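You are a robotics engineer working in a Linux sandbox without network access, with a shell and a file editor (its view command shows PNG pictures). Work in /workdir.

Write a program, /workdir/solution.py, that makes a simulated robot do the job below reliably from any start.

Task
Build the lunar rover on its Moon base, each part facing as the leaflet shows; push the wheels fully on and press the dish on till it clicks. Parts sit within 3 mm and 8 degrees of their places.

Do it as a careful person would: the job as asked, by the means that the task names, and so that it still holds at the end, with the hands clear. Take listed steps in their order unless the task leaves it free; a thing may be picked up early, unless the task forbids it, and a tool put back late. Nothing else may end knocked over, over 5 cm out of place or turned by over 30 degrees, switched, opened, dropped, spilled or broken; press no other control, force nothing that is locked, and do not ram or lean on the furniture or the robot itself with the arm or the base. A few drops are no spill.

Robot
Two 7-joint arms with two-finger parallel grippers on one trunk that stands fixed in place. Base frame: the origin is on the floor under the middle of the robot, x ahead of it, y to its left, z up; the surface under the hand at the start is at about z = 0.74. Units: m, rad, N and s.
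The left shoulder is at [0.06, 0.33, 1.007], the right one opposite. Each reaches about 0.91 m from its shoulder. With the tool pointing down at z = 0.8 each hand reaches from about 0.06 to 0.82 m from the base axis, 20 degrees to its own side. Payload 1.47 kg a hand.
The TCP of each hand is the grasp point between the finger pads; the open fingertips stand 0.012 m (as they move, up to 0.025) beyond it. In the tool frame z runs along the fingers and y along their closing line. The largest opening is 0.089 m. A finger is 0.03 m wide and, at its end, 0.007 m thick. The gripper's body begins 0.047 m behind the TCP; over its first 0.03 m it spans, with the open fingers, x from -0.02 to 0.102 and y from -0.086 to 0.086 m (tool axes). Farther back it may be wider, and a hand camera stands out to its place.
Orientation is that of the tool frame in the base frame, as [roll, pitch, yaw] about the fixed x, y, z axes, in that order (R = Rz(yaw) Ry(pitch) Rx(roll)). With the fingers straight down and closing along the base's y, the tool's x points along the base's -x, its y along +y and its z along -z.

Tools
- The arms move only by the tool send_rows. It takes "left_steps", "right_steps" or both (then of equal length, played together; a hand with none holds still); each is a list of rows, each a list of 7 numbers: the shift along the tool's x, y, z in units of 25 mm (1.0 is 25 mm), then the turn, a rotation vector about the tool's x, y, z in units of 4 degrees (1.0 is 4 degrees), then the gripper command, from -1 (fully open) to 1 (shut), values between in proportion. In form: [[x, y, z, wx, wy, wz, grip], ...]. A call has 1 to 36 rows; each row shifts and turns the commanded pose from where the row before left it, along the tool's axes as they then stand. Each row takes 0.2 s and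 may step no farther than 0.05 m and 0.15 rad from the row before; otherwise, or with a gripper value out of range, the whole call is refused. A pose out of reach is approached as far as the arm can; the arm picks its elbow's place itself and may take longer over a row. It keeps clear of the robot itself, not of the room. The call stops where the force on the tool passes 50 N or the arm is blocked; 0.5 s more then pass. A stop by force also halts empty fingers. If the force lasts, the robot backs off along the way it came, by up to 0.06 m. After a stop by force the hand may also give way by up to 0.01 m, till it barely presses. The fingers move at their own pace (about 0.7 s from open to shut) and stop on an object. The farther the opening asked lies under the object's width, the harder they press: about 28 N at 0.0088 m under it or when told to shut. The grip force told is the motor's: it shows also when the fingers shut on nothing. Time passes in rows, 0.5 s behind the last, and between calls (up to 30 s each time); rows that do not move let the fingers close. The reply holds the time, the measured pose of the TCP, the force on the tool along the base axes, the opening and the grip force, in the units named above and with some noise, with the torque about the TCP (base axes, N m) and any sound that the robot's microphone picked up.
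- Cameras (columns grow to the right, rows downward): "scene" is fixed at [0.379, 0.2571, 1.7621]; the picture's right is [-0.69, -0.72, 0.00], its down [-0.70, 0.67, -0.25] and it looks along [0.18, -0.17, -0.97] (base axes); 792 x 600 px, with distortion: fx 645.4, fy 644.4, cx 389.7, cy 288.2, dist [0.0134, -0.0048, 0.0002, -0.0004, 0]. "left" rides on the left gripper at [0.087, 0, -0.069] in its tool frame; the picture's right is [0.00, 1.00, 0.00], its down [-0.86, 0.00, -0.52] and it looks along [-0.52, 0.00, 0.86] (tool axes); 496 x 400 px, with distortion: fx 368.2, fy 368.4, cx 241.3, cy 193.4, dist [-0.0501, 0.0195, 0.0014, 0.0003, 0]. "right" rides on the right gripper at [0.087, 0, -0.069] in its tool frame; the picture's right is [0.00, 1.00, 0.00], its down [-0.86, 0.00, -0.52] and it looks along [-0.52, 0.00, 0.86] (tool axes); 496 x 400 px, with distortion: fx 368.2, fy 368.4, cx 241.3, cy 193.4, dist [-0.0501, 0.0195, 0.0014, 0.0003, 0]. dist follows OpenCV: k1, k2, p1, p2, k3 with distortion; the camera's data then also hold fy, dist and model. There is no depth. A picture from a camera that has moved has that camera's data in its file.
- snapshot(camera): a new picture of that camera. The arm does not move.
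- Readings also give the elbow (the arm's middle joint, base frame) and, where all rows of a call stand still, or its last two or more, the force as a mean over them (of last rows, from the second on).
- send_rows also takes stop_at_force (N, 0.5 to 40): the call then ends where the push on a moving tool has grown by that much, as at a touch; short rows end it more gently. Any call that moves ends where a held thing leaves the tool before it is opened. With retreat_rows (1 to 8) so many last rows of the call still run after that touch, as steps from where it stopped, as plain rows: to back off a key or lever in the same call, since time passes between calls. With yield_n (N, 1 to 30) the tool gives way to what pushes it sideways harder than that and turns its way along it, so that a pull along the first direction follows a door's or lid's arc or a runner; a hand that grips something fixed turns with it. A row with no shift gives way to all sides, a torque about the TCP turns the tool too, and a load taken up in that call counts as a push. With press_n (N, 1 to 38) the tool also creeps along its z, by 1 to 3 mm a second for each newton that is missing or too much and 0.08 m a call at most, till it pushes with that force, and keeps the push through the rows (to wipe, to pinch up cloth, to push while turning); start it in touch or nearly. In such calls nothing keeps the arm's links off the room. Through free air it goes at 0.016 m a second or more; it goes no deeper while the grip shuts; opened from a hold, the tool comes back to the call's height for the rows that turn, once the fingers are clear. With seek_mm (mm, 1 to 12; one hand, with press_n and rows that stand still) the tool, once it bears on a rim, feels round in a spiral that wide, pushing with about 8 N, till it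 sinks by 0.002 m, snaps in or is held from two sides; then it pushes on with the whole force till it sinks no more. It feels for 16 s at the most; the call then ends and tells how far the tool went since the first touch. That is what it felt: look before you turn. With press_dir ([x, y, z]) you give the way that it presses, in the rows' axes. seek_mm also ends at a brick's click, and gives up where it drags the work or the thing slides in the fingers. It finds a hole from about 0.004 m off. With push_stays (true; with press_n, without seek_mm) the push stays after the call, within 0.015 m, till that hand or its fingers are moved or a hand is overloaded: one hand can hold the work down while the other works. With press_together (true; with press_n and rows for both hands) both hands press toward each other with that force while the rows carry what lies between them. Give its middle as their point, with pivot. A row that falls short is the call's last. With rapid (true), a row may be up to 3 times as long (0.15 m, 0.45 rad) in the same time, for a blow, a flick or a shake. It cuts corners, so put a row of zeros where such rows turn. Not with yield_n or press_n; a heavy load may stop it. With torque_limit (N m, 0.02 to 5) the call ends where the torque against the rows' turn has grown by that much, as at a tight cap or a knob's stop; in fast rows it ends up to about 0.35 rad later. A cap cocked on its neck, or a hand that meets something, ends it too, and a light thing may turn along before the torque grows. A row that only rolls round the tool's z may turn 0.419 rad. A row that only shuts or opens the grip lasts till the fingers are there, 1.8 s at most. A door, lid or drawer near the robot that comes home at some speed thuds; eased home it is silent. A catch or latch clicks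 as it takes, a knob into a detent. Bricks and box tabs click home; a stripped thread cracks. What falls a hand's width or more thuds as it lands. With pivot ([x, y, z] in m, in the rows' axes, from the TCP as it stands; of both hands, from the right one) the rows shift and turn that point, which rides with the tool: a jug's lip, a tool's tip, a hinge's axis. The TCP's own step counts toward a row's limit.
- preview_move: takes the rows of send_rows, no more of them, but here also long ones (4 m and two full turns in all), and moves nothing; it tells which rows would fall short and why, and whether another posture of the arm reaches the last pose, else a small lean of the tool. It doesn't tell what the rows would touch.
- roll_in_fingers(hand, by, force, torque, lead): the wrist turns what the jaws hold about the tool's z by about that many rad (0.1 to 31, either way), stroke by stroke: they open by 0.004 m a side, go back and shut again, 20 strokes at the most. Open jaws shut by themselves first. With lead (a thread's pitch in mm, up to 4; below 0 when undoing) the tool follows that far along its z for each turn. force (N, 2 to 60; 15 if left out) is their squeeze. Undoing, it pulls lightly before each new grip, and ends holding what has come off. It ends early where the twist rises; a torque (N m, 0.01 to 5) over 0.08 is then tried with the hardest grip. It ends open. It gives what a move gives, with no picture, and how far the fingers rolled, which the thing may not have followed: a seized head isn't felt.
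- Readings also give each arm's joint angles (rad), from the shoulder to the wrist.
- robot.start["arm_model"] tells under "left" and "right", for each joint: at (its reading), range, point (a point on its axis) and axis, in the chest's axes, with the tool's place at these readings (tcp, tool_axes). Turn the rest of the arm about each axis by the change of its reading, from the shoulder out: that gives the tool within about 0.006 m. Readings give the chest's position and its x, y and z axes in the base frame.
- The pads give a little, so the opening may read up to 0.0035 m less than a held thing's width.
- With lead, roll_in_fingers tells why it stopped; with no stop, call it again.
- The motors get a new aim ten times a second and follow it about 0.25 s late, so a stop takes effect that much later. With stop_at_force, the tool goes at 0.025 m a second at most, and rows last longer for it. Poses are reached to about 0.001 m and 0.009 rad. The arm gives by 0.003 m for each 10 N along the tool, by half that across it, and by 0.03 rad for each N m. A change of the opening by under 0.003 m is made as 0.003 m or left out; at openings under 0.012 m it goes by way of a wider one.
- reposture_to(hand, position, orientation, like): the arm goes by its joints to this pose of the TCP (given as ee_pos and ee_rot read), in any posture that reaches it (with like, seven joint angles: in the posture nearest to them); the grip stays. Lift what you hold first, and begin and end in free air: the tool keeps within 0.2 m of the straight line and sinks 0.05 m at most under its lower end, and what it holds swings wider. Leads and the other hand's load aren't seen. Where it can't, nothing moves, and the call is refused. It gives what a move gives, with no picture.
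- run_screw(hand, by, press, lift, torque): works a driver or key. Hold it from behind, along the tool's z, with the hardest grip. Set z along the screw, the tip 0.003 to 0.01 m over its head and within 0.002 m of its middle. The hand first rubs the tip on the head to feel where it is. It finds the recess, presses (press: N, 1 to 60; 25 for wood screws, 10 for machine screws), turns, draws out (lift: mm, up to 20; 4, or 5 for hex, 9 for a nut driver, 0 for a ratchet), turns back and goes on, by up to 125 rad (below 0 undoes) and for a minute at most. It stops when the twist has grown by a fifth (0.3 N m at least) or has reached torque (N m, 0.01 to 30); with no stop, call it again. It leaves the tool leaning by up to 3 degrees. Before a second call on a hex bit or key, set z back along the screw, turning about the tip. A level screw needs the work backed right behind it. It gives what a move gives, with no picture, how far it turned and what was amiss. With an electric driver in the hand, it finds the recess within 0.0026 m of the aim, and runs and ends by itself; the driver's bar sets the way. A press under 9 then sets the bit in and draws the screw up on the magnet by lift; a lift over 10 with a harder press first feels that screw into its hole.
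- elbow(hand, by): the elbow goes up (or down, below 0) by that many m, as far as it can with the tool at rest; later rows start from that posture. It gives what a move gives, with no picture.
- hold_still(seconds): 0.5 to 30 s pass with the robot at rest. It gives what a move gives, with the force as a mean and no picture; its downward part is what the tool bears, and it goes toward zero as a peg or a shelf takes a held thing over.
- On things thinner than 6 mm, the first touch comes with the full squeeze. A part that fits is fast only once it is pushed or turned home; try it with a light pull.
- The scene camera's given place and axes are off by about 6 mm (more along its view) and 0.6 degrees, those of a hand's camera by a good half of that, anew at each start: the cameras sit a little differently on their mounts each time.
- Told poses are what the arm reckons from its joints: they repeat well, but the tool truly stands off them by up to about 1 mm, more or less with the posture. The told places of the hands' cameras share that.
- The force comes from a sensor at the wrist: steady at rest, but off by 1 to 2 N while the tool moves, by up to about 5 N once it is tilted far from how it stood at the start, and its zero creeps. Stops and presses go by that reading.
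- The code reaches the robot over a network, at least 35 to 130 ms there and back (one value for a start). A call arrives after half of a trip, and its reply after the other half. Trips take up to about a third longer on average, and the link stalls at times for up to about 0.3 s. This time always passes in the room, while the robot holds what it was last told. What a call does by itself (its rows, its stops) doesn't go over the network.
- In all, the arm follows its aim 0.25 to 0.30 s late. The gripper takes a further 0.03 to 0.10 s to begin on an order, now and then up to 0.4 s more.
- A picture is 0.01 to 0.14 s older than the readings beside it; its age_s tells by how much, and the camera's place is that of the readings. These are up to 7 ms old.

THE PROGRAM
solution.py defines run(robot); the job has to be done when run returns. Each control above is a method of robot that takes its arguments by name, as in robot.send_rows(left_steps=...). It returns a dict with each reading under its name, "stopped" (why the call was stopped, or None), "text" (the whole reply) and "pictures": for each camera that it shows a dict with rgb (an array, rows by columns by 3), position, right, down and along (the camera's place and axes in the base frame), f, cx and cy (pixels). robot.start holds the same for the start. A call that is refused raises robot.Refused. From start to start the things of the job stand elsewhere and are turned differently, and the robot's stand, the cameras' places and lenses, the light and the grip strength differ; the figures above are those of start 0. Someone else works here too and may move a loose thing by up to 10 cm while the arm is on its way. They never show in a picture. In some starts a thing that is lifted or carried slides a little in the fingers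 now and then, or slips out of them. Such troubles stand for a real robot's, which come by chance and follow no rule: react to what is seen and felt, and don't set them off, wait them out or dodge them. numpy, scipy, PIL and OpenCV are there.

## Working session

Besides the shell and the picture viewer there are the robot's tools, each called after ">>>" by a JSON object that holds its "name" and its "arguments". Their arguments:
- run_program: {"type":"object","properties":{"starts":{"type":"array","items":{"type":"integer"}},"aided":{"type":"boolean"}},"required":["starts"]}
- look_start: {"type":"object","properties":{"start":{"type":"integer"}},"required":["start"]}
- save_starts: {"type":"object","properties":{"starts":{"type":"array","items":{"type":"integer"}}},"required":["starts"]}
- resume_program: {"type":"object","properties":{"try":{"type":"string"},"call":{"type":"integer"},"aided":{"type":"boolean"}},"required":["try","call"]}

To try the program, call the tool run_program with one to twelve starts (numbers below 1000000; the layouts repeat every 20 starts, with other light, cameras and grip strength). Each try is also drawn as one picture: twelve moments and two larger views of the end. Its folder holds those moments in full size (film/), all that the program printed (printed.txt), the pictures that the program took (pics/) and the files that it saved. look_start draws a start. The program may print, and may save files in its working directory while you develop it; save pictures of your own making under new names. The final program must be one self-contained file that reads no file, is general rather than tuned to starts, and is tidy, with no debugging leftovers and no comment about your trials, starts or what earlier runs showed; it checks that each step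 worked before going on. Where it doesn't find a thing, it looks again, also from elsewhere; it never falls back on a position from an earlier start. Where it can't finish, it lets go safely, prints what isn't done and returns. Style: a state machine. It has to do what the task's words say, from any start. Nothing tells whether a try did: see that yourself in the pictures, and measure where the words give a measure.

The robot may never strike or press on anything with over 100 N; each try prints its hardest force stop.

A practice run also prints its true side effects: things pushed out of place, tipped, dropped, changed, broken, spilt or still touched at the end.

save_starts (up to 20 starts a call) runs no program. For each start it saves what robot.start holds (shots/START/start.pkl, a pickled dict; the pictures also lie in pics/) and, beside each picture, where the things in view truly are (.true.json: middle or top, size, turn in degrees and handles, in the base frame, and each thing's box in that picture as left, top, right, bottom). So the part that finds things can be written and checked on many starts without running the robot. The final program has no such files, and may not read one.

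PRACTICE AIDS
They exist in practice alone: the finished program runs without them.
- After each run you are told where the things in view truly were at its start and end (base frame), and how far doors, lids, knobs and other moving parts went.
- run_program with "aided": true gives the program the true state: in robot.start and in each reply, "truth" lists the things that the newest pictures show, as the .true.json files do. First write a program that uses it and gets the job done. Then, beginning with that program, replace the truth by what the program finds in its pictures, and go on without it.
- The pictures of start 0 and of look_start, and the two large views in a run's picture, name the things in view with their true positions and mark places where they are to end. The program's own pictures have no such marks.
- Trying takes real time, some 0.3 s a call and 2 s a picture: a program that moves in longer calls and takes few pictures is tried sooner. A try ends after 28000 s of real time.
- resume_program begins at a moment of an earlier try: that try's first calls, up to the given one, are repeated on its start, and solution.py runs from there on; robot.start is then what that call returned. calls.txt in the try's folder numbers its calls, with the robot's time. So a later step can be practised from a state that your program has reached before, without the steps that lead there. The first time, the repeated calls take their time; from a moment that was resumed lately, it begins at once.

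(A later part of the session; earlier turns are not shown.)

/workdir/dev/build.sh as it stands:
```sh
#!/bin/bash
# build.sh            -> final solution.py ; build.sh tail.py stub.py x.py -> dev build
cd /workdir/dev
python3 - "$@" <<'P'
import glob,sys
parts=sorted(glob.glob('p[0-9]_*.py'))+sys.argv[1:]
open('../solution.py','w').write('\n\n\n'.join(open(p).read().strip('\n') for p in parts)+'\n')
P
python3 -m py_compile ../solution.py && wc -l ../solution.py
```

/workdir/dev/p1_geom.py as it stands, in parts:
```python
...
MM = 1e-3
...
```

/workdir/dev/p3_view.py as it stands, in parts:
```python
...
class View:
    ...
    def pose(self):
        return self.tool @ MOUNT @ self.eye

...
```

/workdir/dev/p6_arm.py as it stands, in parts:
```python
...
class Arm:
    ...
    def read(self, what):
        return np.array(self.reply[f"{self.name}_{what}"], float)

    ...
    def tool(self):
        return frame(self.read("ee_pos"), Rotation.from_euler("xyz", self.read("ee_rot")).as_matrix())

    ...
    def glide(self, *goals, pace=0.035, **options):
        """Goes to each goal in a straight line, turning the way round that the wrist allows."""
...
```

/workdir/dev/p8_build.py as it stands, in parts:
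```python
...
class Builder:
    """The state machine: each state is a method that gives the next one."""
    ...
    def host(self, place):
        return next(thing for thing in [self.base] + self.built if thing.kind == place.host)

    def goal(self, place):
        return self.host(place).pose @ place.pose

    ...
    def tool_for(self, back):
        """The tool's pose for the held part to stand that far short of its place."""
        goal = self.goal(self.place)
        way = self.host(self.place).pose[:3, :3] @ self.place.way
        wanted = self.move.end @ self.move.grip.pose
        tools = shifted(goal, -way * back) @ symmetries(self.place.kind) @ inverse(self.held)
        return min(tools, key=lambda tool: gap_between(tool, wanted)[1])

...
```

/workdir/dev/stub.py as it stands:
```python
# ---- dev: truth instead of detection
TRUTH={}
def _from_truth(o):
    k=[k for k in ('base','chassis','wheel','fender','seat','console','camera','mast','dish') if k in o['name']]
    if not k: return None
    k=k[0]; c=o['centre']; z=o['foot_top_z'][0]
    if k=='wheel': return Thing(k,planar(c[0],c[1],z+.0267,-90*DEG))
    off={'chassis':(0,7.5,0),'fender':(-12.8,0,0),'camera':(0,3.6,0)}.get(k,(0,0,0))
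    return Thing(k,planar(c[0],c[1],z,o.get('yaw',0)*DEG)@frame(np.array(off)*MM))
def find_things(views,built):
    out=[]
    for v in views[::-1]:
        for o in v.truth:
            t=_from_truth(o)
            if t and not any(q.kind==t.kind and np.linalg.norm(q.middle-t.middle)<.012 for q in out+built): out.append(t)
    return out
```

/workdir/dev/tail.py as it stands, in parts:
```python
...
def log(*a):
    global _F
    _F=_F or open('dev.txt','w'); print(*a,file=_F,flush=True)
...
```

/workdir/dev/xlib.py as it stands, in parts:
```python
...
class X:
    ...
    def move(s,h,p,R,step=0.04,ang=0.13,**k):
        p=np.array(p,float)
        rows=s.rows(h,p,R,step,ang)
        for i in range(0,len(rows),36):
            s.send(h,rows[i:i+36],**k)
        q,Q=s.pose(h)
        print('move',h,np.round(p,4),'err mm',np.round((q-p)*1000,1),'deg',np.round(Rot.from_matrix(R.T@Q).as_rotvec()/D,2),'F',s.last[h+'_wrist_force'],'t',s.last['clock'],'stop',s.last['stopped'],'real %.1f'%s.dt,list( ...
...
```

View /workdir/start0/pics/000_scene.png

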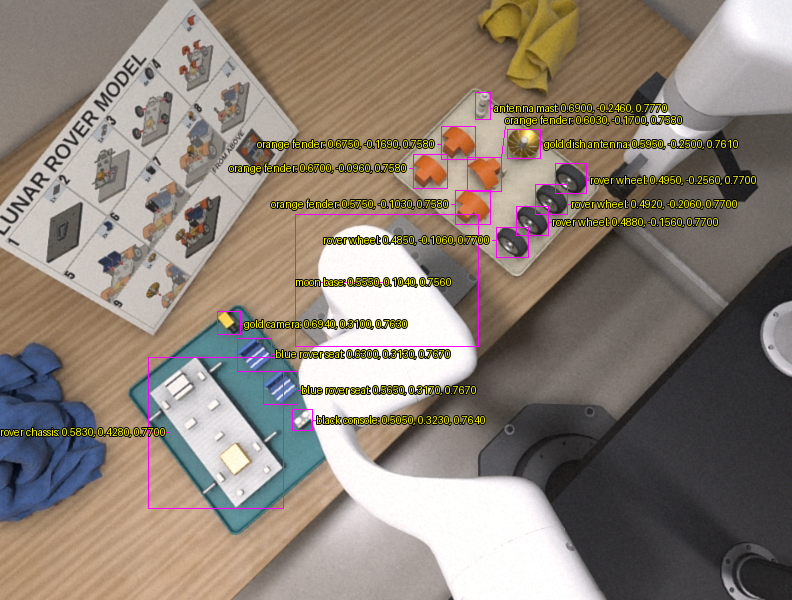

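```bash
cd /workdir; ls runs/010_start2 runs/007_start2; cat runs/007_start2/dev.txt | head -150; cat shots/2/pics/000_scene.true.json | head -c 2500
```

```text
runs/007_start2:
calls.txt
ck.pkl
dev.txt
film
film.png
log.pkl
pics
printed.txt
solution.py

runs/010_start2:
calls.txt
ck.pkl
dev.txt
film
film.png
log.pkl
pics
printed.txt
solution.py
#0 t0 r0 SURVEY  
#12 t0 r13 CHOOSE  
#12 t0 r13 APPROACH chassis left [519. 377. 744.] cost 1.1 w85 lean 0/0 roll 176/314
   v4 approach sup 0.71 moved [-0.6  0.2 -0.7] [0.  0.1 0.4]
#16 t0 r22 GRASP chassis 
   #19 t31 l 12 {'stop_at_force': 4} [0.5126, 0.3774, 0.7763] F [0.3, -0.1, 0.0] o 0.0889  
   v5 grasp sup 0.66 moved [-0.1  0.   0.1] [ 0.2 -0.1  0. ]
#22 t0 r30 CARRY chassis 
#24 t42 r39 ALIGN chassis 
   v6 measure_held sup 0.64 moved [-0.  0.  0.] [ 0.3 -0.   0. ]
   v7 measure_host sup 0.60 moved [-1.1 -0.6 -0.1] [-0.1  0.   0.1]
   v7 measure_host sup 0.48 moved [-1.5 -0.1 -0.5] [-0.  -0.1 -0.2]
   #30 t48 l 8 {'stop_at_force': 4} [0.5044, 0.0648, 0.8081] F [0.1, 0.0, -1.1] o 0.085  
   v8 measure_held sup 0.64 moved [-0.  0.  0.] [ 0.3 -0.   0. ]
   v9 measure_host sup 0.58 moved [-1.6 -1.  -0.1] [-0.   0.   0.1]
   v9 measure_host sup 0.48 moved [-0.8 -0.8 -0.3] [-0.1 -0.1  0.1]
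   #40 t56 l 2 {'stop_at_force': 4} [0.5044, 0.065, 0.8068] F [0.1, 0.0, -1.1] o 0.085  
#40 t56 r57 INSERT chassis 
   #41 t58 l 12 {'stop_at_force': 4} [0.5041, 0.0647, 0.8016] F [0.1, 0.1, -1.2] o 0.085 stopped in row 6 (left hand): the force on the tool changed by as much as was asked; the commanded pose now lies on the row's line, as far along as the tool got {'stopped in row 6 (left hand)': "the force on the tool changed by as much as was asked; the commanded pose now lies on the row's line, as far along as the tool got"}
   #42 t75 l 3 {'press_n': 8, 'seek_mm': 4, 'press_dir': [0.006945463515912053, 0.0012851140464629897, 0.999975054198075]} [0.4933, 0.0653, 0.7875] F [7.6, -7.8, 6.3] o 0.085  {'the left tool went since the first touch': [-0.0109, 0.001, -0.001]}
#42 t75 r81 RELEASE chassis off [-10.7   2.7  -0.6] [-0.2 -0.2  0.8]
   SHORT left [ 7.2 -3.9  7.4] [ 0.4  0.3 -0.4] [ 0.724  0.297 -0.19   2.11   0.089  0.738  2.292] ght_finger_force: 0.0
right_joint angles: [1.707, -0.267, -0.639, 2.236, -0.414, 0.995, -2.073]
right_elbow: [0.0961, -0.362, 1.301]
left joints allow a turn about the tool's z of: [6.109, -0.873]
chest position: [0.0001, 0.0001, 1.007]
chest axes: [[1.0, 0.0, 0.0], [0.0, 1.0, 0.0], [0.0, 0.0, 1.0]]
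   v10 release sup 0.14 moved [-2.9  1.6 -0.8] [0.8 0.3 0.1]
#47 t0 r88 CHOOSE chassis 
#47 t0 r90 APPROACH wheel left [ 445. -140.  771.] cost 3.6 w53 lean 0/1 roll 321/223
   v11 approach sup 0.80 moved [-0.6  1.1 -0.5] [-0. -0. -0.]
#51 t0 r98 GRASP wheel 
   #54 t97 l 13 {'stop_at_force': 4} [0.4442, -0.1503, 0.782] F [0.0, 0.0, 0.0] o 0.0641  
   v12 grasp sup 0.66 moved [ 0.  -0.4  0.1] [ 0.2 -0.   0.2]
#61 t0 r110 CARRY wheel 
#62 t108 r114 ALIGN wheel 
   v13 measure_held sup 0.69 moved [ 0.  -0.1  0.1] [-0.3  0.3  0.2]
   v13 measure_rover sup 0.80 moved [-7.7  2.3 -0.5] [0.1 0.1 0.2]
   #66 t114 l 15 {'stop_at_force': 4} [0.3892, 0.1189, 0.7958] F [0.1, 0.2, 0.1] o 0.0529  
   v14 measure_held sup 0.66 moved [ 0.  -0.1  0.2] [-0.3  0.4  0.2]
   v14 measure_rover sup 0.71 moved [ 0.   0.1 -0.3] [ 0.2 -0.  -0. ]
   #74 t122 l 2 {'stop_at_force': 4} [0.392, 0.1196, 0.796] F [0.0, -0.1, -0.1] o 0.0529  
#75 t123 r131 INSERT wheel 
   #76 t126 l 14 {'stop_at_force': 6} [0.4141, 0.1242, 0.7966] F [-3.1, 0.1, 1.2] o 0.0529  
#76 t126 r136 RELEASE wheel off [-0.3  0.1 -0. ] [-0.4 -0.1 -0.3]
   v15 measure_rover sup 0.78 moved [-0.1 -0.4 -0.4] [ 0.1  0.  -0.4]
   v15 release sup 0.77 moved [-0.1  0.1 -0.2] [ 0.6 -1.1 -0.2]
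#81 t0 r141 CHOOSE wheel 
#81 t0 r142 APPROACH wheel left [ 445. -190.  771.] cost 3.5 w53 lean 0/0 roll 324/33
   v16 approach sup 0.84 moved [-0.5  0.8 -0.4] [-0. -0.  0.]
#84 t0 r148 GRASP wheel 
   #91 t148 l 14 {'stop_at_force': 4} [0.4447, -0.2001, 0.7807] F [-0.2, -0.2, -0.1] o 0.0641  
   v17 grasp sup 0.65 moved [-0.   0.2 -0.3] [ 0.  -0.   0.1]
#95 t0 r160 CARRY wheel 
#96 t159 r170 ALIGN wheel 
   v18 measure_held sup 0.78 moved [-0.5 -0.   0.8] [-0.4  0.5  0.1]
   v18 measure_rover sup 0.81 moved [-1.2 -0.4 -0.2] [0.1 0.  0.1]
   #100 t166 l 16 {'stop_at_force': 4} [0.563, 0.1577, 0.7975] F [0.1, 0.1, 0.2] o 0.0529  
   v19 measure_held sup 0.68 moved [-0.5 -0.   0.8] [-0.3  0.7  0.1]
   v19 measure_rover sup 0.73 moved [-0.1 -0.   0.1] [ 0.   0.3 -0. ]
   #105 t170 l 2 {'stop_at_force': 4} [0.5627, 0.157, 0.7968] F [0.0, 0.2, -0.2] o 0.0529  
#105 t170 r183 INSERT wheel 
   #106 t174 l 14 {'stop_at_force': 6} [0.539, 0.1521, 0.7974] F [0.5, 0.4, 0.3] o 0.0529  
#106 t174 r188 RELEASE wheel off [-1.1 -0.2 -0.6] [-0.2  0.3  0.1]
   v20 measure_rover sup 0.84 moved [-0.1 -0.3 -0.3] [0.1 0.1 0.8]
   v20 release sup 0.80 moved [ 0.4 -0.1 -0.3] [-0.7  0.1 -0.2]
#111 t0 r193 CHOOSE wheel 
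#111 t0 r194 APPROACH wheel right [ 445. -240.  771.] cost 3.5 w53 lean 0/0 roll 285/206
   v21 approach sup 0.79 moved [-0.1 -0.  -0.4] [-0.  0. -0.]
#115 t0 r204 GRASP wheel 
   #118 t196 r 12 {'stop_at_force': 4} [0.4454, -0.2296, 0.7783] F [-0.5, -0.2, -0.5] o 0.0641  
   v22 grasp sup 0.58 moved [-0.   0.2  0. ] [-0.2  0.  -0. ]
#123 t0 r214 CARRY wheel 
#124 t205 r219 ALIGN wheel 
   v23 measure_held sup 0.68 moved [-0.1 -0.   0.2] [0.  0.3 0. ]
   v23 measure_rover sup 0.76 moved [ 1.7  0.6 -0.1] [ 0.  -0.4  0.1]
   #128 t211 r 16 {'stop_at_force': 4} [0.4206, -0.0148, 0.7939] F [-0.3, -0.2, -0.6] o 0.0529  
   v24 measure_held sup 0.60 moved [-0.  -0.   0.3] [0.  0.5 0. ]
   v24 measure_rover sup 0.71 moved [ 0.2 -0.2  0.9] [ 0.3 -0.6 -0.1]
   #133 t216 r 2 {'stop_at_force': 4} [0.4215, -0.015, 0.793] F [-0.5, 0.0, -0.6] o 0.0529  
#133 t216 r232 INSERT wheel 
   #134 t217 r 14 {'stop_at_force': 6} [0.4263, -0.0142, 0.793] F [-0.5, 0.1, 0.0] o 0.0529 stopped in row 5 (right hand): the force on the tool changed by as much as was asked; the commanded pose now lies on the row's line, as far along as the tool go {'stopped in row 5 (right hand)': "the force on the tool changed by as much as was asked; the commanded pose now lies on the row's line, as far along as the tool got"}
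   #135 t226 r 3 {'press_n': 8, 'seek_mm': 4, 'press_dir': [0.9999850031545774, -0.005252532181806012, -0.001550603899028322]} [0.4529, -0.008, 0.7949] F [-1.1, -0.1, -0.8] o 0.0529 stopped in row 3 (right hand): it sank and bears again, or is held from two sides; the commanded pose is now the measured one {'the right tool went since the first touch': [0.0081, 0.0017, 0.0015], 'stopped in row 3 (right hand)': 'it sank and bears again, or is held from two sides; the commanded pose is now the measured one'}
#135 t226 r253 RELEASE wheel off [ 8.7 -0.5  1.2] [-0.7  0.9  0.3]
   v25 measure_rover sup 0.66 moved [ 5.6  0.8 -0.6] [-0.  -0.1  1.7]
   v25 release sup 0.71 moved [0.  0.5 0.5] [ 0.2 -1.2 -0.2]
#140 t0 r258 CHOOSE wheel 
#140 t0 r258 APPROACH wheel right [ 445. -290.  771.] cost 3.6 w53 lean 0/0 roll 278/19
   v26 approach sup 0.79 moved [ 0.1  0.1 -0. ] [-0.  -0.  -0.1]
#143 t0 r263 GRASP wheel 
   #146 t243 r 14 {'stop_at_force': 4} [0.4454, -0.2788, 0.7816] F [-0.4, -0.1, -0.4] o 0.0637  
   v27 grasp sup 0.59 moved [-0.1 -0.  -0.2] [-0.2 -0.  -0. ]
#149 t0 r272 CARRY wheel 
#151 t255 r284 ALIGN wheel 
   v28 measure_held sup 0.14 moved [ 1.8  0.1 -3.4] [-0.2 -3.2 -0.2]
#153 t0 r286 LOST wheel 
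#153 t0 r286 SURVEY wheel 
   #162 t278 r 18  [0.4789, -0.0113, 1.0503] F [-0.1, 0.1, -0.1] o 0.0889  {'heard': 'thud, thud'}
#167 t0 r314 CHOOSE wheel 
#167 t0 r317 APPROACH wheel right [ 301. -470. 1013.] cost 3.7 w53 lean 0/0 roll 242/19
   v33 approach sup 0.11 moved [3.5 8.7 0. ] [-0.   0.   0.2]
#170 t0 r326 SURVEY wheel 
#185 t0 r347 CHOOSE wheel 
#185 t0 r347 SURVEY wheel 
#199 t0 r366 CHOOSE wheel 
#199 t0 r366 SURVEY wheel 
#213 t0 r385 CHOOSE wheel 
#213 t0 r385 SURVEY wheel 
#227 t0 r405 CHOOSE wheel 
#227 t0 r405 SURVEY wheel 
#241 t0 r426 CHOOSE wheel 
#241 t0 r426 SURVEY wheel 
#255 t0 r445 CHOOSE wheel 
#255 t0 r445 SURVEY wheel 
#269 t0 r464 CHOOSE wheel 
#269 t0 r464 GIVE_UP wheel 
{"time_s": 0.0, "things": [{"name": "moon base", "centre": [0.503, 0.07, 0.756], "size": [0.17, 0.25, 0.032], "yaw": 13.0, "tilt": 0, "foot_top_z": [0.74, 0.772], "box": [367, 254, 515, 380]}, {"name": "rover chassis", "centre": [0.512, 0.377, 0.77], "size": [0.134, 0.215, 0.052], "yaw": -88.0, "tilt": 0, "foot_top_z": [0.744, 0.796], "box": [214, 328, 326, 461]}, {"name": "rover wheel", "centre": [0.445, -0.14, 0.77], "size": [0.053, 0.053, 0.018], "yaw": -106.0, "tilt": 90, "foot_top_z": [0.744, 0.797], "box": [538, 267, 562, 297]}, {"name": "orange fender", "centre": [0.535, -0.143, 0.758], "size": [0.04, 0.056, 0.028], "yaw": -90.0, "tilt": 0, "foot_top_z": [0.744, 0.773], "box": [509, 226, 540, 257]}, {"name": "rover wheel", "centre": [0.445, -0.19, 0.77], "size": [0.053, 0.053, 0.018], "yaw": -106.0, "tilt": 90, "foot_top_z": [0.744, 0.797], "box": [561, 253, 586, 284]}, {"name": "orange fender", "centre": [0.535, -0.216, 0.758], "size": [0.04, 0.056, 0.028], "yaw": -90.0, "tilt": 0, "foot_top_z": [0.744, 0.773], "box": [543, 207, 575, 238]}, {"name": "rover wheel", "centre":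 [0.445, -0.24, 0.77], "size": [0.053, 0.053, 0.018], "yaw": -106.0, "tilt": 90, "foot_top_z": [0.744, 0.797], "box": [584, 241, 610, 271]}, {"name": "orange fender", "centre": [0.63, -0.143, 0.758], "size": [0.04, 0.056, 0.028], "yaw": -90.0, "tilt": 0, "foot_top_z": [0.744, 0.773], "box": [481, 184, 512, 214]}, {"name": "rover wheel", "centre": [0.445, -0.29, 0.77], "size": [0.053, 0.053, 0.018], "yaw": -106.0, "tilt": 90, "foot_top_z": [0.744, 0.797], "box": [608, 228, 634, 257]}, {"name": "orange fender", "centre": [0.63, -0.216, 0.758], "size": [0.04, 0.056, 0.028], "yaw": -90.0, "tilt": 0, "foot_top_z": [0.744, 0.773], "box": [515, 167, 545, 197]}, {"name": "blue rover seat", "centre": [0.504, 0.265, 0.767], "size": [0.034, 0.034, 0.046], "yaw": -88.0, "tilt": 0, "foot_top_z": [0.744, 0.79], "box": [318, 350, 346, 380]}, {"name": "blue rover seat", "centre": [0.569, 0.267, 0.767], "size": [0.034, 0.034, 0.046], "yaw": -88.0, "tilt": 0, "foot_top_z": [0.744, 0.79], "box": [299, 319, 326, 349]}, {"name": "black console", "centre": [0.444, 0.265, 0.764], "size": [0.028, 0.016, 0.041], "yaw": -88.0, "tilt": 0, "foot_top_z": [0.744, 0.785], "box": [339, 386, 358, 406]}, {"name": "gold camera", "centre": [0.633, 0.27, 0.763], "size": [0.018, 0.035, 0.038], "yaw": -88.0, "tilt": 0, "foot_top_z": [0.744, 0.782], "box": [285, 292, 301, 313]}, {"name": "antenna mast", "centre": [0.64
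```

```bash
cd /workdir/dev; cat > x2.py <<'E'
QUIET=('approach','grasp')
def insert(b):
    arm=b.move.arm; kind=b.place.kind
    H=b.goal(b.place); way=b.host(b.place).pose[:3,:3]@b.place.way; hold=b.held.copy()
    def rep(t):
        P=(arm.tool@hold)[:3,3]-H[:3,3]; F=arm.read('wrist_force')
        log('    ',t,'short %.1f'%(-way@P*1e3),(H[:3,:3].T@P*1e3).round(1),'push %.1f'%(-way@(F-F0)),(H[:3,:3].T@(F-F0)).round(1),(arm.reply['stopped'] or '')[:60],arm.reply.get('heard',''))
        return -way@(F-F0),-way@P*1e3
    def raw(d,n=1,**o):
        R=arm.tool[:3,:3]; row=[*(R.T@np.array(d)*1e-3/n/.025).tolist(),0,0,0,arm.grip]
        arm.reply=arm.robot.send_rows(**{arm.name+'_steps':[row]*n},**o); arm.aim=arm.tool
    arm.reply=arm.robot.hold_still(seconds=.5); F0=arm.read('wrist_force')
    if kind=='chassis':
        arm.glide(b.tool_for(-1*MM),pace=.001,yield_n=2,stop_at_force=8); rep('in'); return b.release
    lim={'wheel':8,'dish':20}.get(kind,10); f,s=rep('gate')
    for k in range(34):
        raw(way*(2 if (5<s<b.place.depth*1e3-4 and f<1) else .8)); f,s=rep('push')
        if f>lim or s<-5: break
    for k in range(6):
        raw(-way*.8); f,s=rep('pull')
        if f<-3: break
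    for k in range(10):
        raw(way*.8); f,s=rep('push')
        if f>3: break
    return b.release
Builder.insert=insert
def lost(b): log('LOST'); return None
Builder.lost=lost
STOP=lambda b,n: n=='survey' and b.place is not None
E
./build.sh stub.py tail.py x2.py
```

```text
1315 ../solution.py
```

>>> {"name": "run_program", "arguments": {"starts": [12], "aided": true}}

```text
start 12: the program ran to its end; ended at 1082 s after 963 calls; force stops 0; side effects: none; picture: runs/011_start12/film.png
truly, at the start (base frame, m): moon base middle [0.505, 0.021, 0.756], turned 57.0 degrees; rover chassis middle [0.537, 0.319, 0.77], turned -90.0 degrees; rover wheel middle [0.445, -0.19, 0.77], turned -114.0 degrees; orange fender middle [0.535, -0.193, 0.758], turned -90.0 degrees; rover wheel middle [0.445, -0.24, 0.77], turned -114.0 degrees; orange fender middle [0.535, -0.266, 0.758], turned -90.0 degrees; rover wheel middle [0.445, -0.29, 0.77], turned -114.0 degrees; orange fender middle [0.63, -0.193, 0.758], turned -90.0 degrees; rover wheel middle [0.445, -0.34, 0.77], turned -114.0 degrees; orange fender middle [0.63, -0.266, 0.758], turned -90.0 degrees; blue rover seat middle [0.525, 0.207, 0.767], turned -90.0 degrees; blue rover seat middle [0.59, 0.207, 0.767], turned -90.0 degrees; black console middle [0.465, 0.21, 0.764], turned -90.0 degrees; gold camera middle [0.654, 0.207, 0.763], turned -90.0 degrees; antenna mast middle [0.64, -0.343, 0.777], turned -90.0 degrees; gold dish antenna middle [0.573, -0.342, 0.761], turned -19.0 degrees
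truly, at the end (base frame, m): moon base middle [0.504, 0.018, 0.756], turned 57.0 degrees; rover chassis middle [0.512, 0.013, 0.786], turned 57.0 degrees; rover wheel middle [0.42, 0.008, 0.799], turned 147.0 degrees; orange fender middle [0.539, -0.06, 0.8], turned -124.0 degrees; rover wheel middle [0.48, 0.1, 0.799], turned 146.0 degrees; orange fender middle [0.426, 0.014, 0.817], turned -124.0 degrees; rover wheel middle [0.532, -0.066, 0.782], turned -158.0 degrees; orange fender middle [0.477, 0.091, 0.817], turned 57.0 degrees; rover wheel middle [0.593, 0.026, 0.782], turned -158.0 degrees; orange fender middle [0.59, 0.017, 0.8], turned 57.0 degrees; blue rover seat middle [0.502, 0.044, 0.82], turned 57.0 degrees; blue rover seat middle [0.479, 0.01, 0.82], turned 57.0 degrees; black console middle [0.525, 0.004, 0.813], turned 56.0 degrees; gold camera middle [0.61, -0.023, 0.801], turned 57.0 degrees; teal rover tray middle [0.54, 0.285, 0.745], turned -90.0 degrees; cream rover tray middle [0.54, -0.265, 0.755], turned -90.0 degrees
real 1549 s, calls 963, pics 81
```

```bash
cd /workdir; cat runs/011_start12/printed.txt | head -30; grep -v "^   #" runs/011_start12/dev.txt | cut -c1-150 | sed -n 1,140p
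```

```text
real 1549 s, calls 963, pics 81
#0 t0 r0 SURVEY  
#12 t0 r12 CHOOSE  
#12 t0 r12 APPROACH chassis left [544. 319. 744.] cost 4.7 w85 lean 0/0 roll 181/2
#16 t0 r20 GRASP chassis 
#26 t0 r30 CARRY chassis 
#28 t48 r40 ALIGN chassis 
   v6 measure_held sup 0.62 moved [-0. -0.  0.] [ 0.2 -0.   0. ]
   v7 measure_host sup 0.56 moved [-1.1 -0.3 -0. ] [-0.1  0.1  0.1]
   v7 measure_host sup 0.68 moved [-0.5 -0.4 -0.2] [-0.1 -0.  -0.3]
   v8 measure_held sup 0.60 moved [-0.1 -0.  -0. ] [ 0.2 -0.1  0. ]
   v9 measure_host sup 0.54 moved [-1.5 -0.1 -0. ] [-0.1  0.  -0. ]
   v9 measure_host sup 0.70 moved [-1.1 -0.5 -0.1] [-0.1 -0.   0.1]
#40 t58 r53 INSERT chassis 
     in short 13.7 [-0.6  0.6 13.7] push 0.4 [0.1 0.1 0.4] stopped in row 10 (left hand): the force on the tool changed 
#42 t61 r57 RELEASE chassis off [-0.6  0.6 13.7] [ 0.2 -0.3 -0. ]
   v10 release sup 0.72 moved [-0.9  1.3  0.5] [ 0.3  0.3 -0. ]
#47 t0 r61 CHOOSE chassis 
#47 t0 r63 APPROACH wheel left [ 445. -190.  771.] cost 3.5 w53 lean 0/0 roll 143/280
#51 t0 r71 GRASP wheel 
#61 t0 r82 CARRY wheel 
#62 t95 r88 ALIGN wheel 
   v13 measure_held sup 0.80 moved [-0.2 -0.  -1.9] [-0.3 -1.1  0.1]
   v13 measure_rover sup 0.77 moved [ 0.8 -0.6 -0. ] [ 0.1 -0.2 -0. ]
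   v14 measure_held sup 0.68 moved [-0.  0. -0.] [-0.4 -0.   0.1]
   v14 measure_rover sup 0.71 moved [-0.3 -0.4  0.6] [ 0.2 -0.3 -0. ]
#73 t107 r105 INSERT wheel 
     gate short 22.9 [-22.9   0.1  -0.2] push 0.0 [0. 0. 0.]  
     push short 22.9 [-22.9   0.1  -0.2] push 0.3 [-0.3  0.1 -0.2]  
     push short 21.7 [-21.7   0.3   0. ] push 0.3 [-0.3  0.3 -0.1]  
     push short 20.6 [-20.6   0.1   0. ] push 0.2 [-0.2  0.1  0. ]  
     push short 19.3 [-19.3   0.4  -0.1] push 0.1 [-0.1 -0.1 -0.1]  
     push short 19.5 [-19.5   0.5  -0.2] push 0.3 [-0.3  0.1  0. ]  
     push short 18.5 [-18.5   0.1  -0.2] push 0.2 [-0.2  0.1  0. ]  
     push short 17.1 [-17.1   0.3  -0.2] push 0.4 [-0.4  0.2  0. ]  
     push short 17.2 [-17.2   0.4  -0.3] push 0.1 [-0.1  0.2 -0.1]  
     push short 16.2 [-16.2   0.1  -0.5] push 0.4 [-0.4  0.4 -0.1]  
     push short 13.9 [-13.9   0.   -0.3] push 0.6 [-0.6  0.1  0.1]  
     push short 11.5 [-11.5   0.1  -0.2] push 0.4 [-0.4  0.3  0. ]  
     push short 10.2 [-10.2   0.5  -0.4] push 0.4 [-0.4  0.3 -0.1]  
     push short 7.8 [-7.8  0.4 -0.5] push 0.1 [-0.1  0.  -0.1]  
     push short 5.5 [-5.5  0.2 -0.5] push 0.2 [-0.2  0.2  0. ]  
     push short 3.9 [-3.9  0.4 -0.3] push 0.4 [-0.4  0.4  0.1]  
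     push short 3.5 [-3.5  0.4 -0.2] push 0.4 [-0.4  0.3 -0.1]  
     push short 2.5 [-2.5 -0.2 -0.2] push 0.5 [-0.5  0.4  0. ]  
     push short 1.1 [-1.1  0.4 -0.4] push 0.6 [-0.6  0.1 -0.1]  
     push short 0.5 [-0.5  0.  -0.2] push 0.4 [-0.4  0.2  0. ]  
     push short 0.5 [-0.5  0.  -0.2] push 0.4 [-0.4  0.1 -0.1]  
     push short -0.4 [0.4 0.7 0. ] push 1.9 [-1.9  0.5  0.1]  
     push short -0.4 [0.4 0.6 0. ] push 2.9 [-2.9  1.5  0.4]  
     push short -0.6 [0.6 0.8 0.3] push 4.3 [-4.3  1.   0.2]  
     push short -0.7 [0.7 0.7 0.5] push 5.5 [-5.5  1.5  0.4]  
     push short -0.6 [0.6 0.7 0.3] push 5.6 [-5.6  1.4  0.2]  
     push short -0.6 [0.6 0.6 0.6] push 6.6 [-6.6  2.2  0.8]  
     push short -1.4 [1.4 0.9 0.5] push 7.9 [-7.9  2.4  1.1]  
     push short -2.2 [2.2 0.8 1. ] push 7.8 [-7.8  1.7  1.2]  
     push short -2.8 [2.8 0.9 0.9] push 7.9 [-7.9  2.2  1.4]  
     push short -2.8 [2.8 0.8 0.8] push 8.1 [-8.1  2.1  1.3]  
     pull short -2.8 [2.8 0.8 0.8] push 8.1 [-8.1  2.   1.5]  
     pull short -2.8 [2.8 0.9 0.5] push 7.1 [-7.1  1.8  0.7]  
     pull short -2.8 [2.8 0.7 0.8] push 5.9 [-5.9  1.3  0.5]  
     pull short -2.7 [ 2.7  1.  -0.1] push 4.1 [-4.1  2.3  1. ]  
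     pull short -2.7 [ 2.7  0.9 -0. ] push 3.9 [-3.9  2.2  0.6]  
     pull short -2.7 [ 2.7  0.9 -0. ] push 2.6 [-2.6  1.3  0.2]  
     push short -2.7 [ 2.7  0.9 -0. ] push 2.8 [-2.8  1.   0.4]  
     push short -2.7 [ 2.7  0.8 -0. ] push 4.0 [-4.   2.1  0.6]  
#112 t140 r145 RELEASE wheel off [ 2.7 -0.8  0. ] [ 0.4 -0.2  0.4]
   v15 measure_rover sup 0.82 moved [ 1.5 -0.2 -0. ] [ 0.2 -0.2 -1.1]
   v15 release sup 0.77 moved [-0.2 -0.  -0.1] [ 0.1 -0.6  0.2]
#117 t0 r150 CHOOSE wheel 
#117 t0 r152 APPROACH wheel left [ 445. -240.  771.] cost 3.9 w53 lean 0/0 roll 145/82
#120 t0 r158 GRASP wheel 
#126 t0 r166 CARRY wheel 
#127 t165 r171 ALIGN wheel 
   v18 measure_held sup 0.78 moved [-0.2  0.   0.5] [-0.2  0.6  0. ]
   v18 measure_rover sup 0.84 moved [-1.7  0.3  0.1] [0.1 0.2 0. ]
   v19 measure_held sup 0.70 moved [-0.2  0.   0.5] [-0.5  0.7  0.1]
   v19 measure_rover sup 0.79 moved [ 0.4 -0.   0.7] [-0.   0.4  0. ]
#135 t175 r182 INSERT wheel 
     gate short 22.6 [22.6 -0.   0.3] push 0.0 [0. 0. 0.]  
     push short 21.8 [21.8  0.3  0.4] push 0.1 [ 0.1 -0.1  0. ]  
     push short 21.1 [21.1 -0.6  0.3] push 0.3 [ 0.3 -0.1 -0.2]  
     push short 20.0 [20.   0.1  0.2] push 0.1 [ 0.1 -0.1 -0.2]  
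     push short 20.1 [20.1  0.   0.2] push 0.1 [ 0.1  0.2 -0.1]  
     push short 19.0 [19.  -0.1  0.2] push 0.5 [0.5 0.6 0.1]  
     push short 17.5 [17.5 -0.   0.3] push 0.1 [ 0.1 -0.2 -0.4]  
     push short 16.9 [16.9  0.3  0.3] push 0.0 [ 0.   0.  -0.2]  
     push short 16.4 [16.4 -0.2  0.1] push 0.4 [ 0.4  0.6 -0.1]  
     push short 13.9 [13.9 -0.2  0.3] push 0.1 [0.1 0.2 0. ]  
     push short 11.6 [11.6 -0.4  0.2] push 0.0 [ 0.   0.1 -0.2]  
     push short 10.5 [10.5  0.1  0.1] push 0.4 [ 0.4  0.1 -0.4]  
     push short 8.1 [8.1 0.2 0.1] push 0.2 [ 0.2 -0.1 -0.2]  
     push short 5.8 [ 5.8 -0.2 -0. ] push 0.0 [ 0.   0.  -0.3]  
     push short 4.5 [ 4.5 -0.2  0.2] push 0.3 [0.3 0.2 0.1]  
     push short 3.5 [3.5 0.  0.1] push -0.1 [-0.1 -0.3 -0.1]  
     push short 2.1 [ 2.1 -0.2  0.1] push 0.3 [ 0.3  0.1 -0.4]  
     push short 2.1 [ 2.1 -0.3  0.2] push 0.3 [ 0.3  0.2 -0.4]  
     push short 1.1 [1.1 0.  0.2] push 0.3 [ 0.3 -0.1 -0.1]  
     push short -0.0 [-0.  -0.2  0. ] push 0.4 [ 0.4  0.4 -0.2]  
     push short -0.0 [-0.  -0.2  0. ] push 0.4 [ 0.4  0.4 -0.4]  
     push short -1.0 [-1.   0.2  0.2] push 0.2 [ 0.2  0.1 -0.2]  
     push short -1.0 [-1.   0.1  0.2] push 2.7 [2.7 2.3 0.5]  
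     push short -1.1 [-1.1  0.2  0.2] push 2.6 [2.6 1.7 0. ]  
     push short -1.4 [-1.4  0.4  0.4] push 4.6 [4.6 2.4 0.7]  
     push short -1.4 [-1.4  0.4  0.4] push 4.8 [4.8 2.7 0.6]  
     push short -1.6 [-1.6  0.8  0.6] push 5.5 [5.5 2.3 0.7]  
     push short -1.7 [-1.7  0.9  0.7] push 6.3 [6.3 3.2 0.9]  
     push short -1.8 [-1.8  0.9  0.9] push 7.5 [7.5 2.7 0.9]  
     push short -2.9 [-2.9  0.9  1.1] push 7.9 [7.9 3.3 1.3]  
     push short -2.9 [-2.9  0.9  1. ] push 7.8 [7.8 3.4 1.2]  
     push short -4.0 [-4.   0.9  1. ] push 7.6 [7.6 3.6 1.1]  
     push short -4.6 [-4.6  0.7  0.5] push 7.7 [7.7 3.6 1.7]  
     push short -5.7 [-5.7  0.7  0.7] push 7.5 [7.5 3.  0.8]  
     pull short -5.7 [-5.7  0.7  0.7] push 6.9 [6.9 2.1 0.2]  
     pull short -5.6 [-5.6  0.6  0.6] push 5.7 [5.7 1.6 0. ]  
     pull short -5.5 [-5.5  0.4  0.5] push 4.2 [4.2 1.8 0. ]  
     pull short -5.5 [-5.5  0.4  0.5] push 4.5 [4.5 2.  0. ]  
     pull short -5.4 [-5.4  0.3  0.4] push 2.7 [ 2.7  0.9 -0.3]  
     pull short -5.4 [-5.4  0.3  0.4] push 2.6 [ 2.6  0.9 -0.3]  
     push short -5.4 [-5.4  0.3  0.4] push 2.7 [ 2.7  0.8 -0.2]  
     push short -5.5 [-5.5  0.4  0.5] push 3.7 [ 3.7  0.7 -0.1]  
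#177 t209 r235 RELEASE wheel off [-5.5 -0.4 -0.5] [-0.2  0.1 -0.3]
   v20 measure_rover sup 0.81 moved [-3.2 -0.7  0.4] [0.1 0.2 1.5]
   v20 release sup 0.82 moved [ 0.6  0.  -0.5] [-0.5  0.2  0.2]
#182 t0 r240 CHOOSE wheel 
#182 t0 r242 APPROACH wheel right [ 445. -290.  771.] cost 3.5 w53 lean 0/0 roll 278/152
#186 t0 r251 GRASP wheel 
#198 t0 r265 CARRY wheel 
#199 t247 r272 ALIGN wheel 
   v23 measure_held sup 0.75 moved [-0.3 -0.   0.5] [-0.1  0.4  0. ]
   v23 measure_rover sup 0.76 moved [ 1.5 -0.3  0.1] [ 0.1 -0.4  0.1]
   v24 measure_held sup 0.71 moved [-0.4 -0.   0.5] [0.  0.2 0. ]
   v24 measure_rover sup 0.72 moved [ 0.2 -0.2  0.8] [ 0.2 -0.7 -0.1]
#211 t260 r286 INSERT wheel 
     gate short 22.8 [-22.8   0.1   0.4] push 0.0 [0. 0. 0.]  
     push short 21.9 [-21.9  -0.2   0.3] push -0.1 [ 0.1 -0.1 -0.1]  
     push short 21.9 [-21.9  -0.2   0.2] push -0.1 [ 0.1 -0.1 -0. ]  
     push short 20.5 [-20.5   0.4   0.2] push -0.1 [ 0.1 -0.1 -0. ]  
     push short 19.5 [-19.5  -0.3   0.1] push 0.1 [-0.1 -0.1  0.1]  
     push short 19.7 [-19.7  -0.3   0.2] push 0.1 [-0.1  0.   0.1]  
     push short 18.1 [-18.1   0.1   0.5] push -0.1 [ 0.1 -0.3  0.3]  
```

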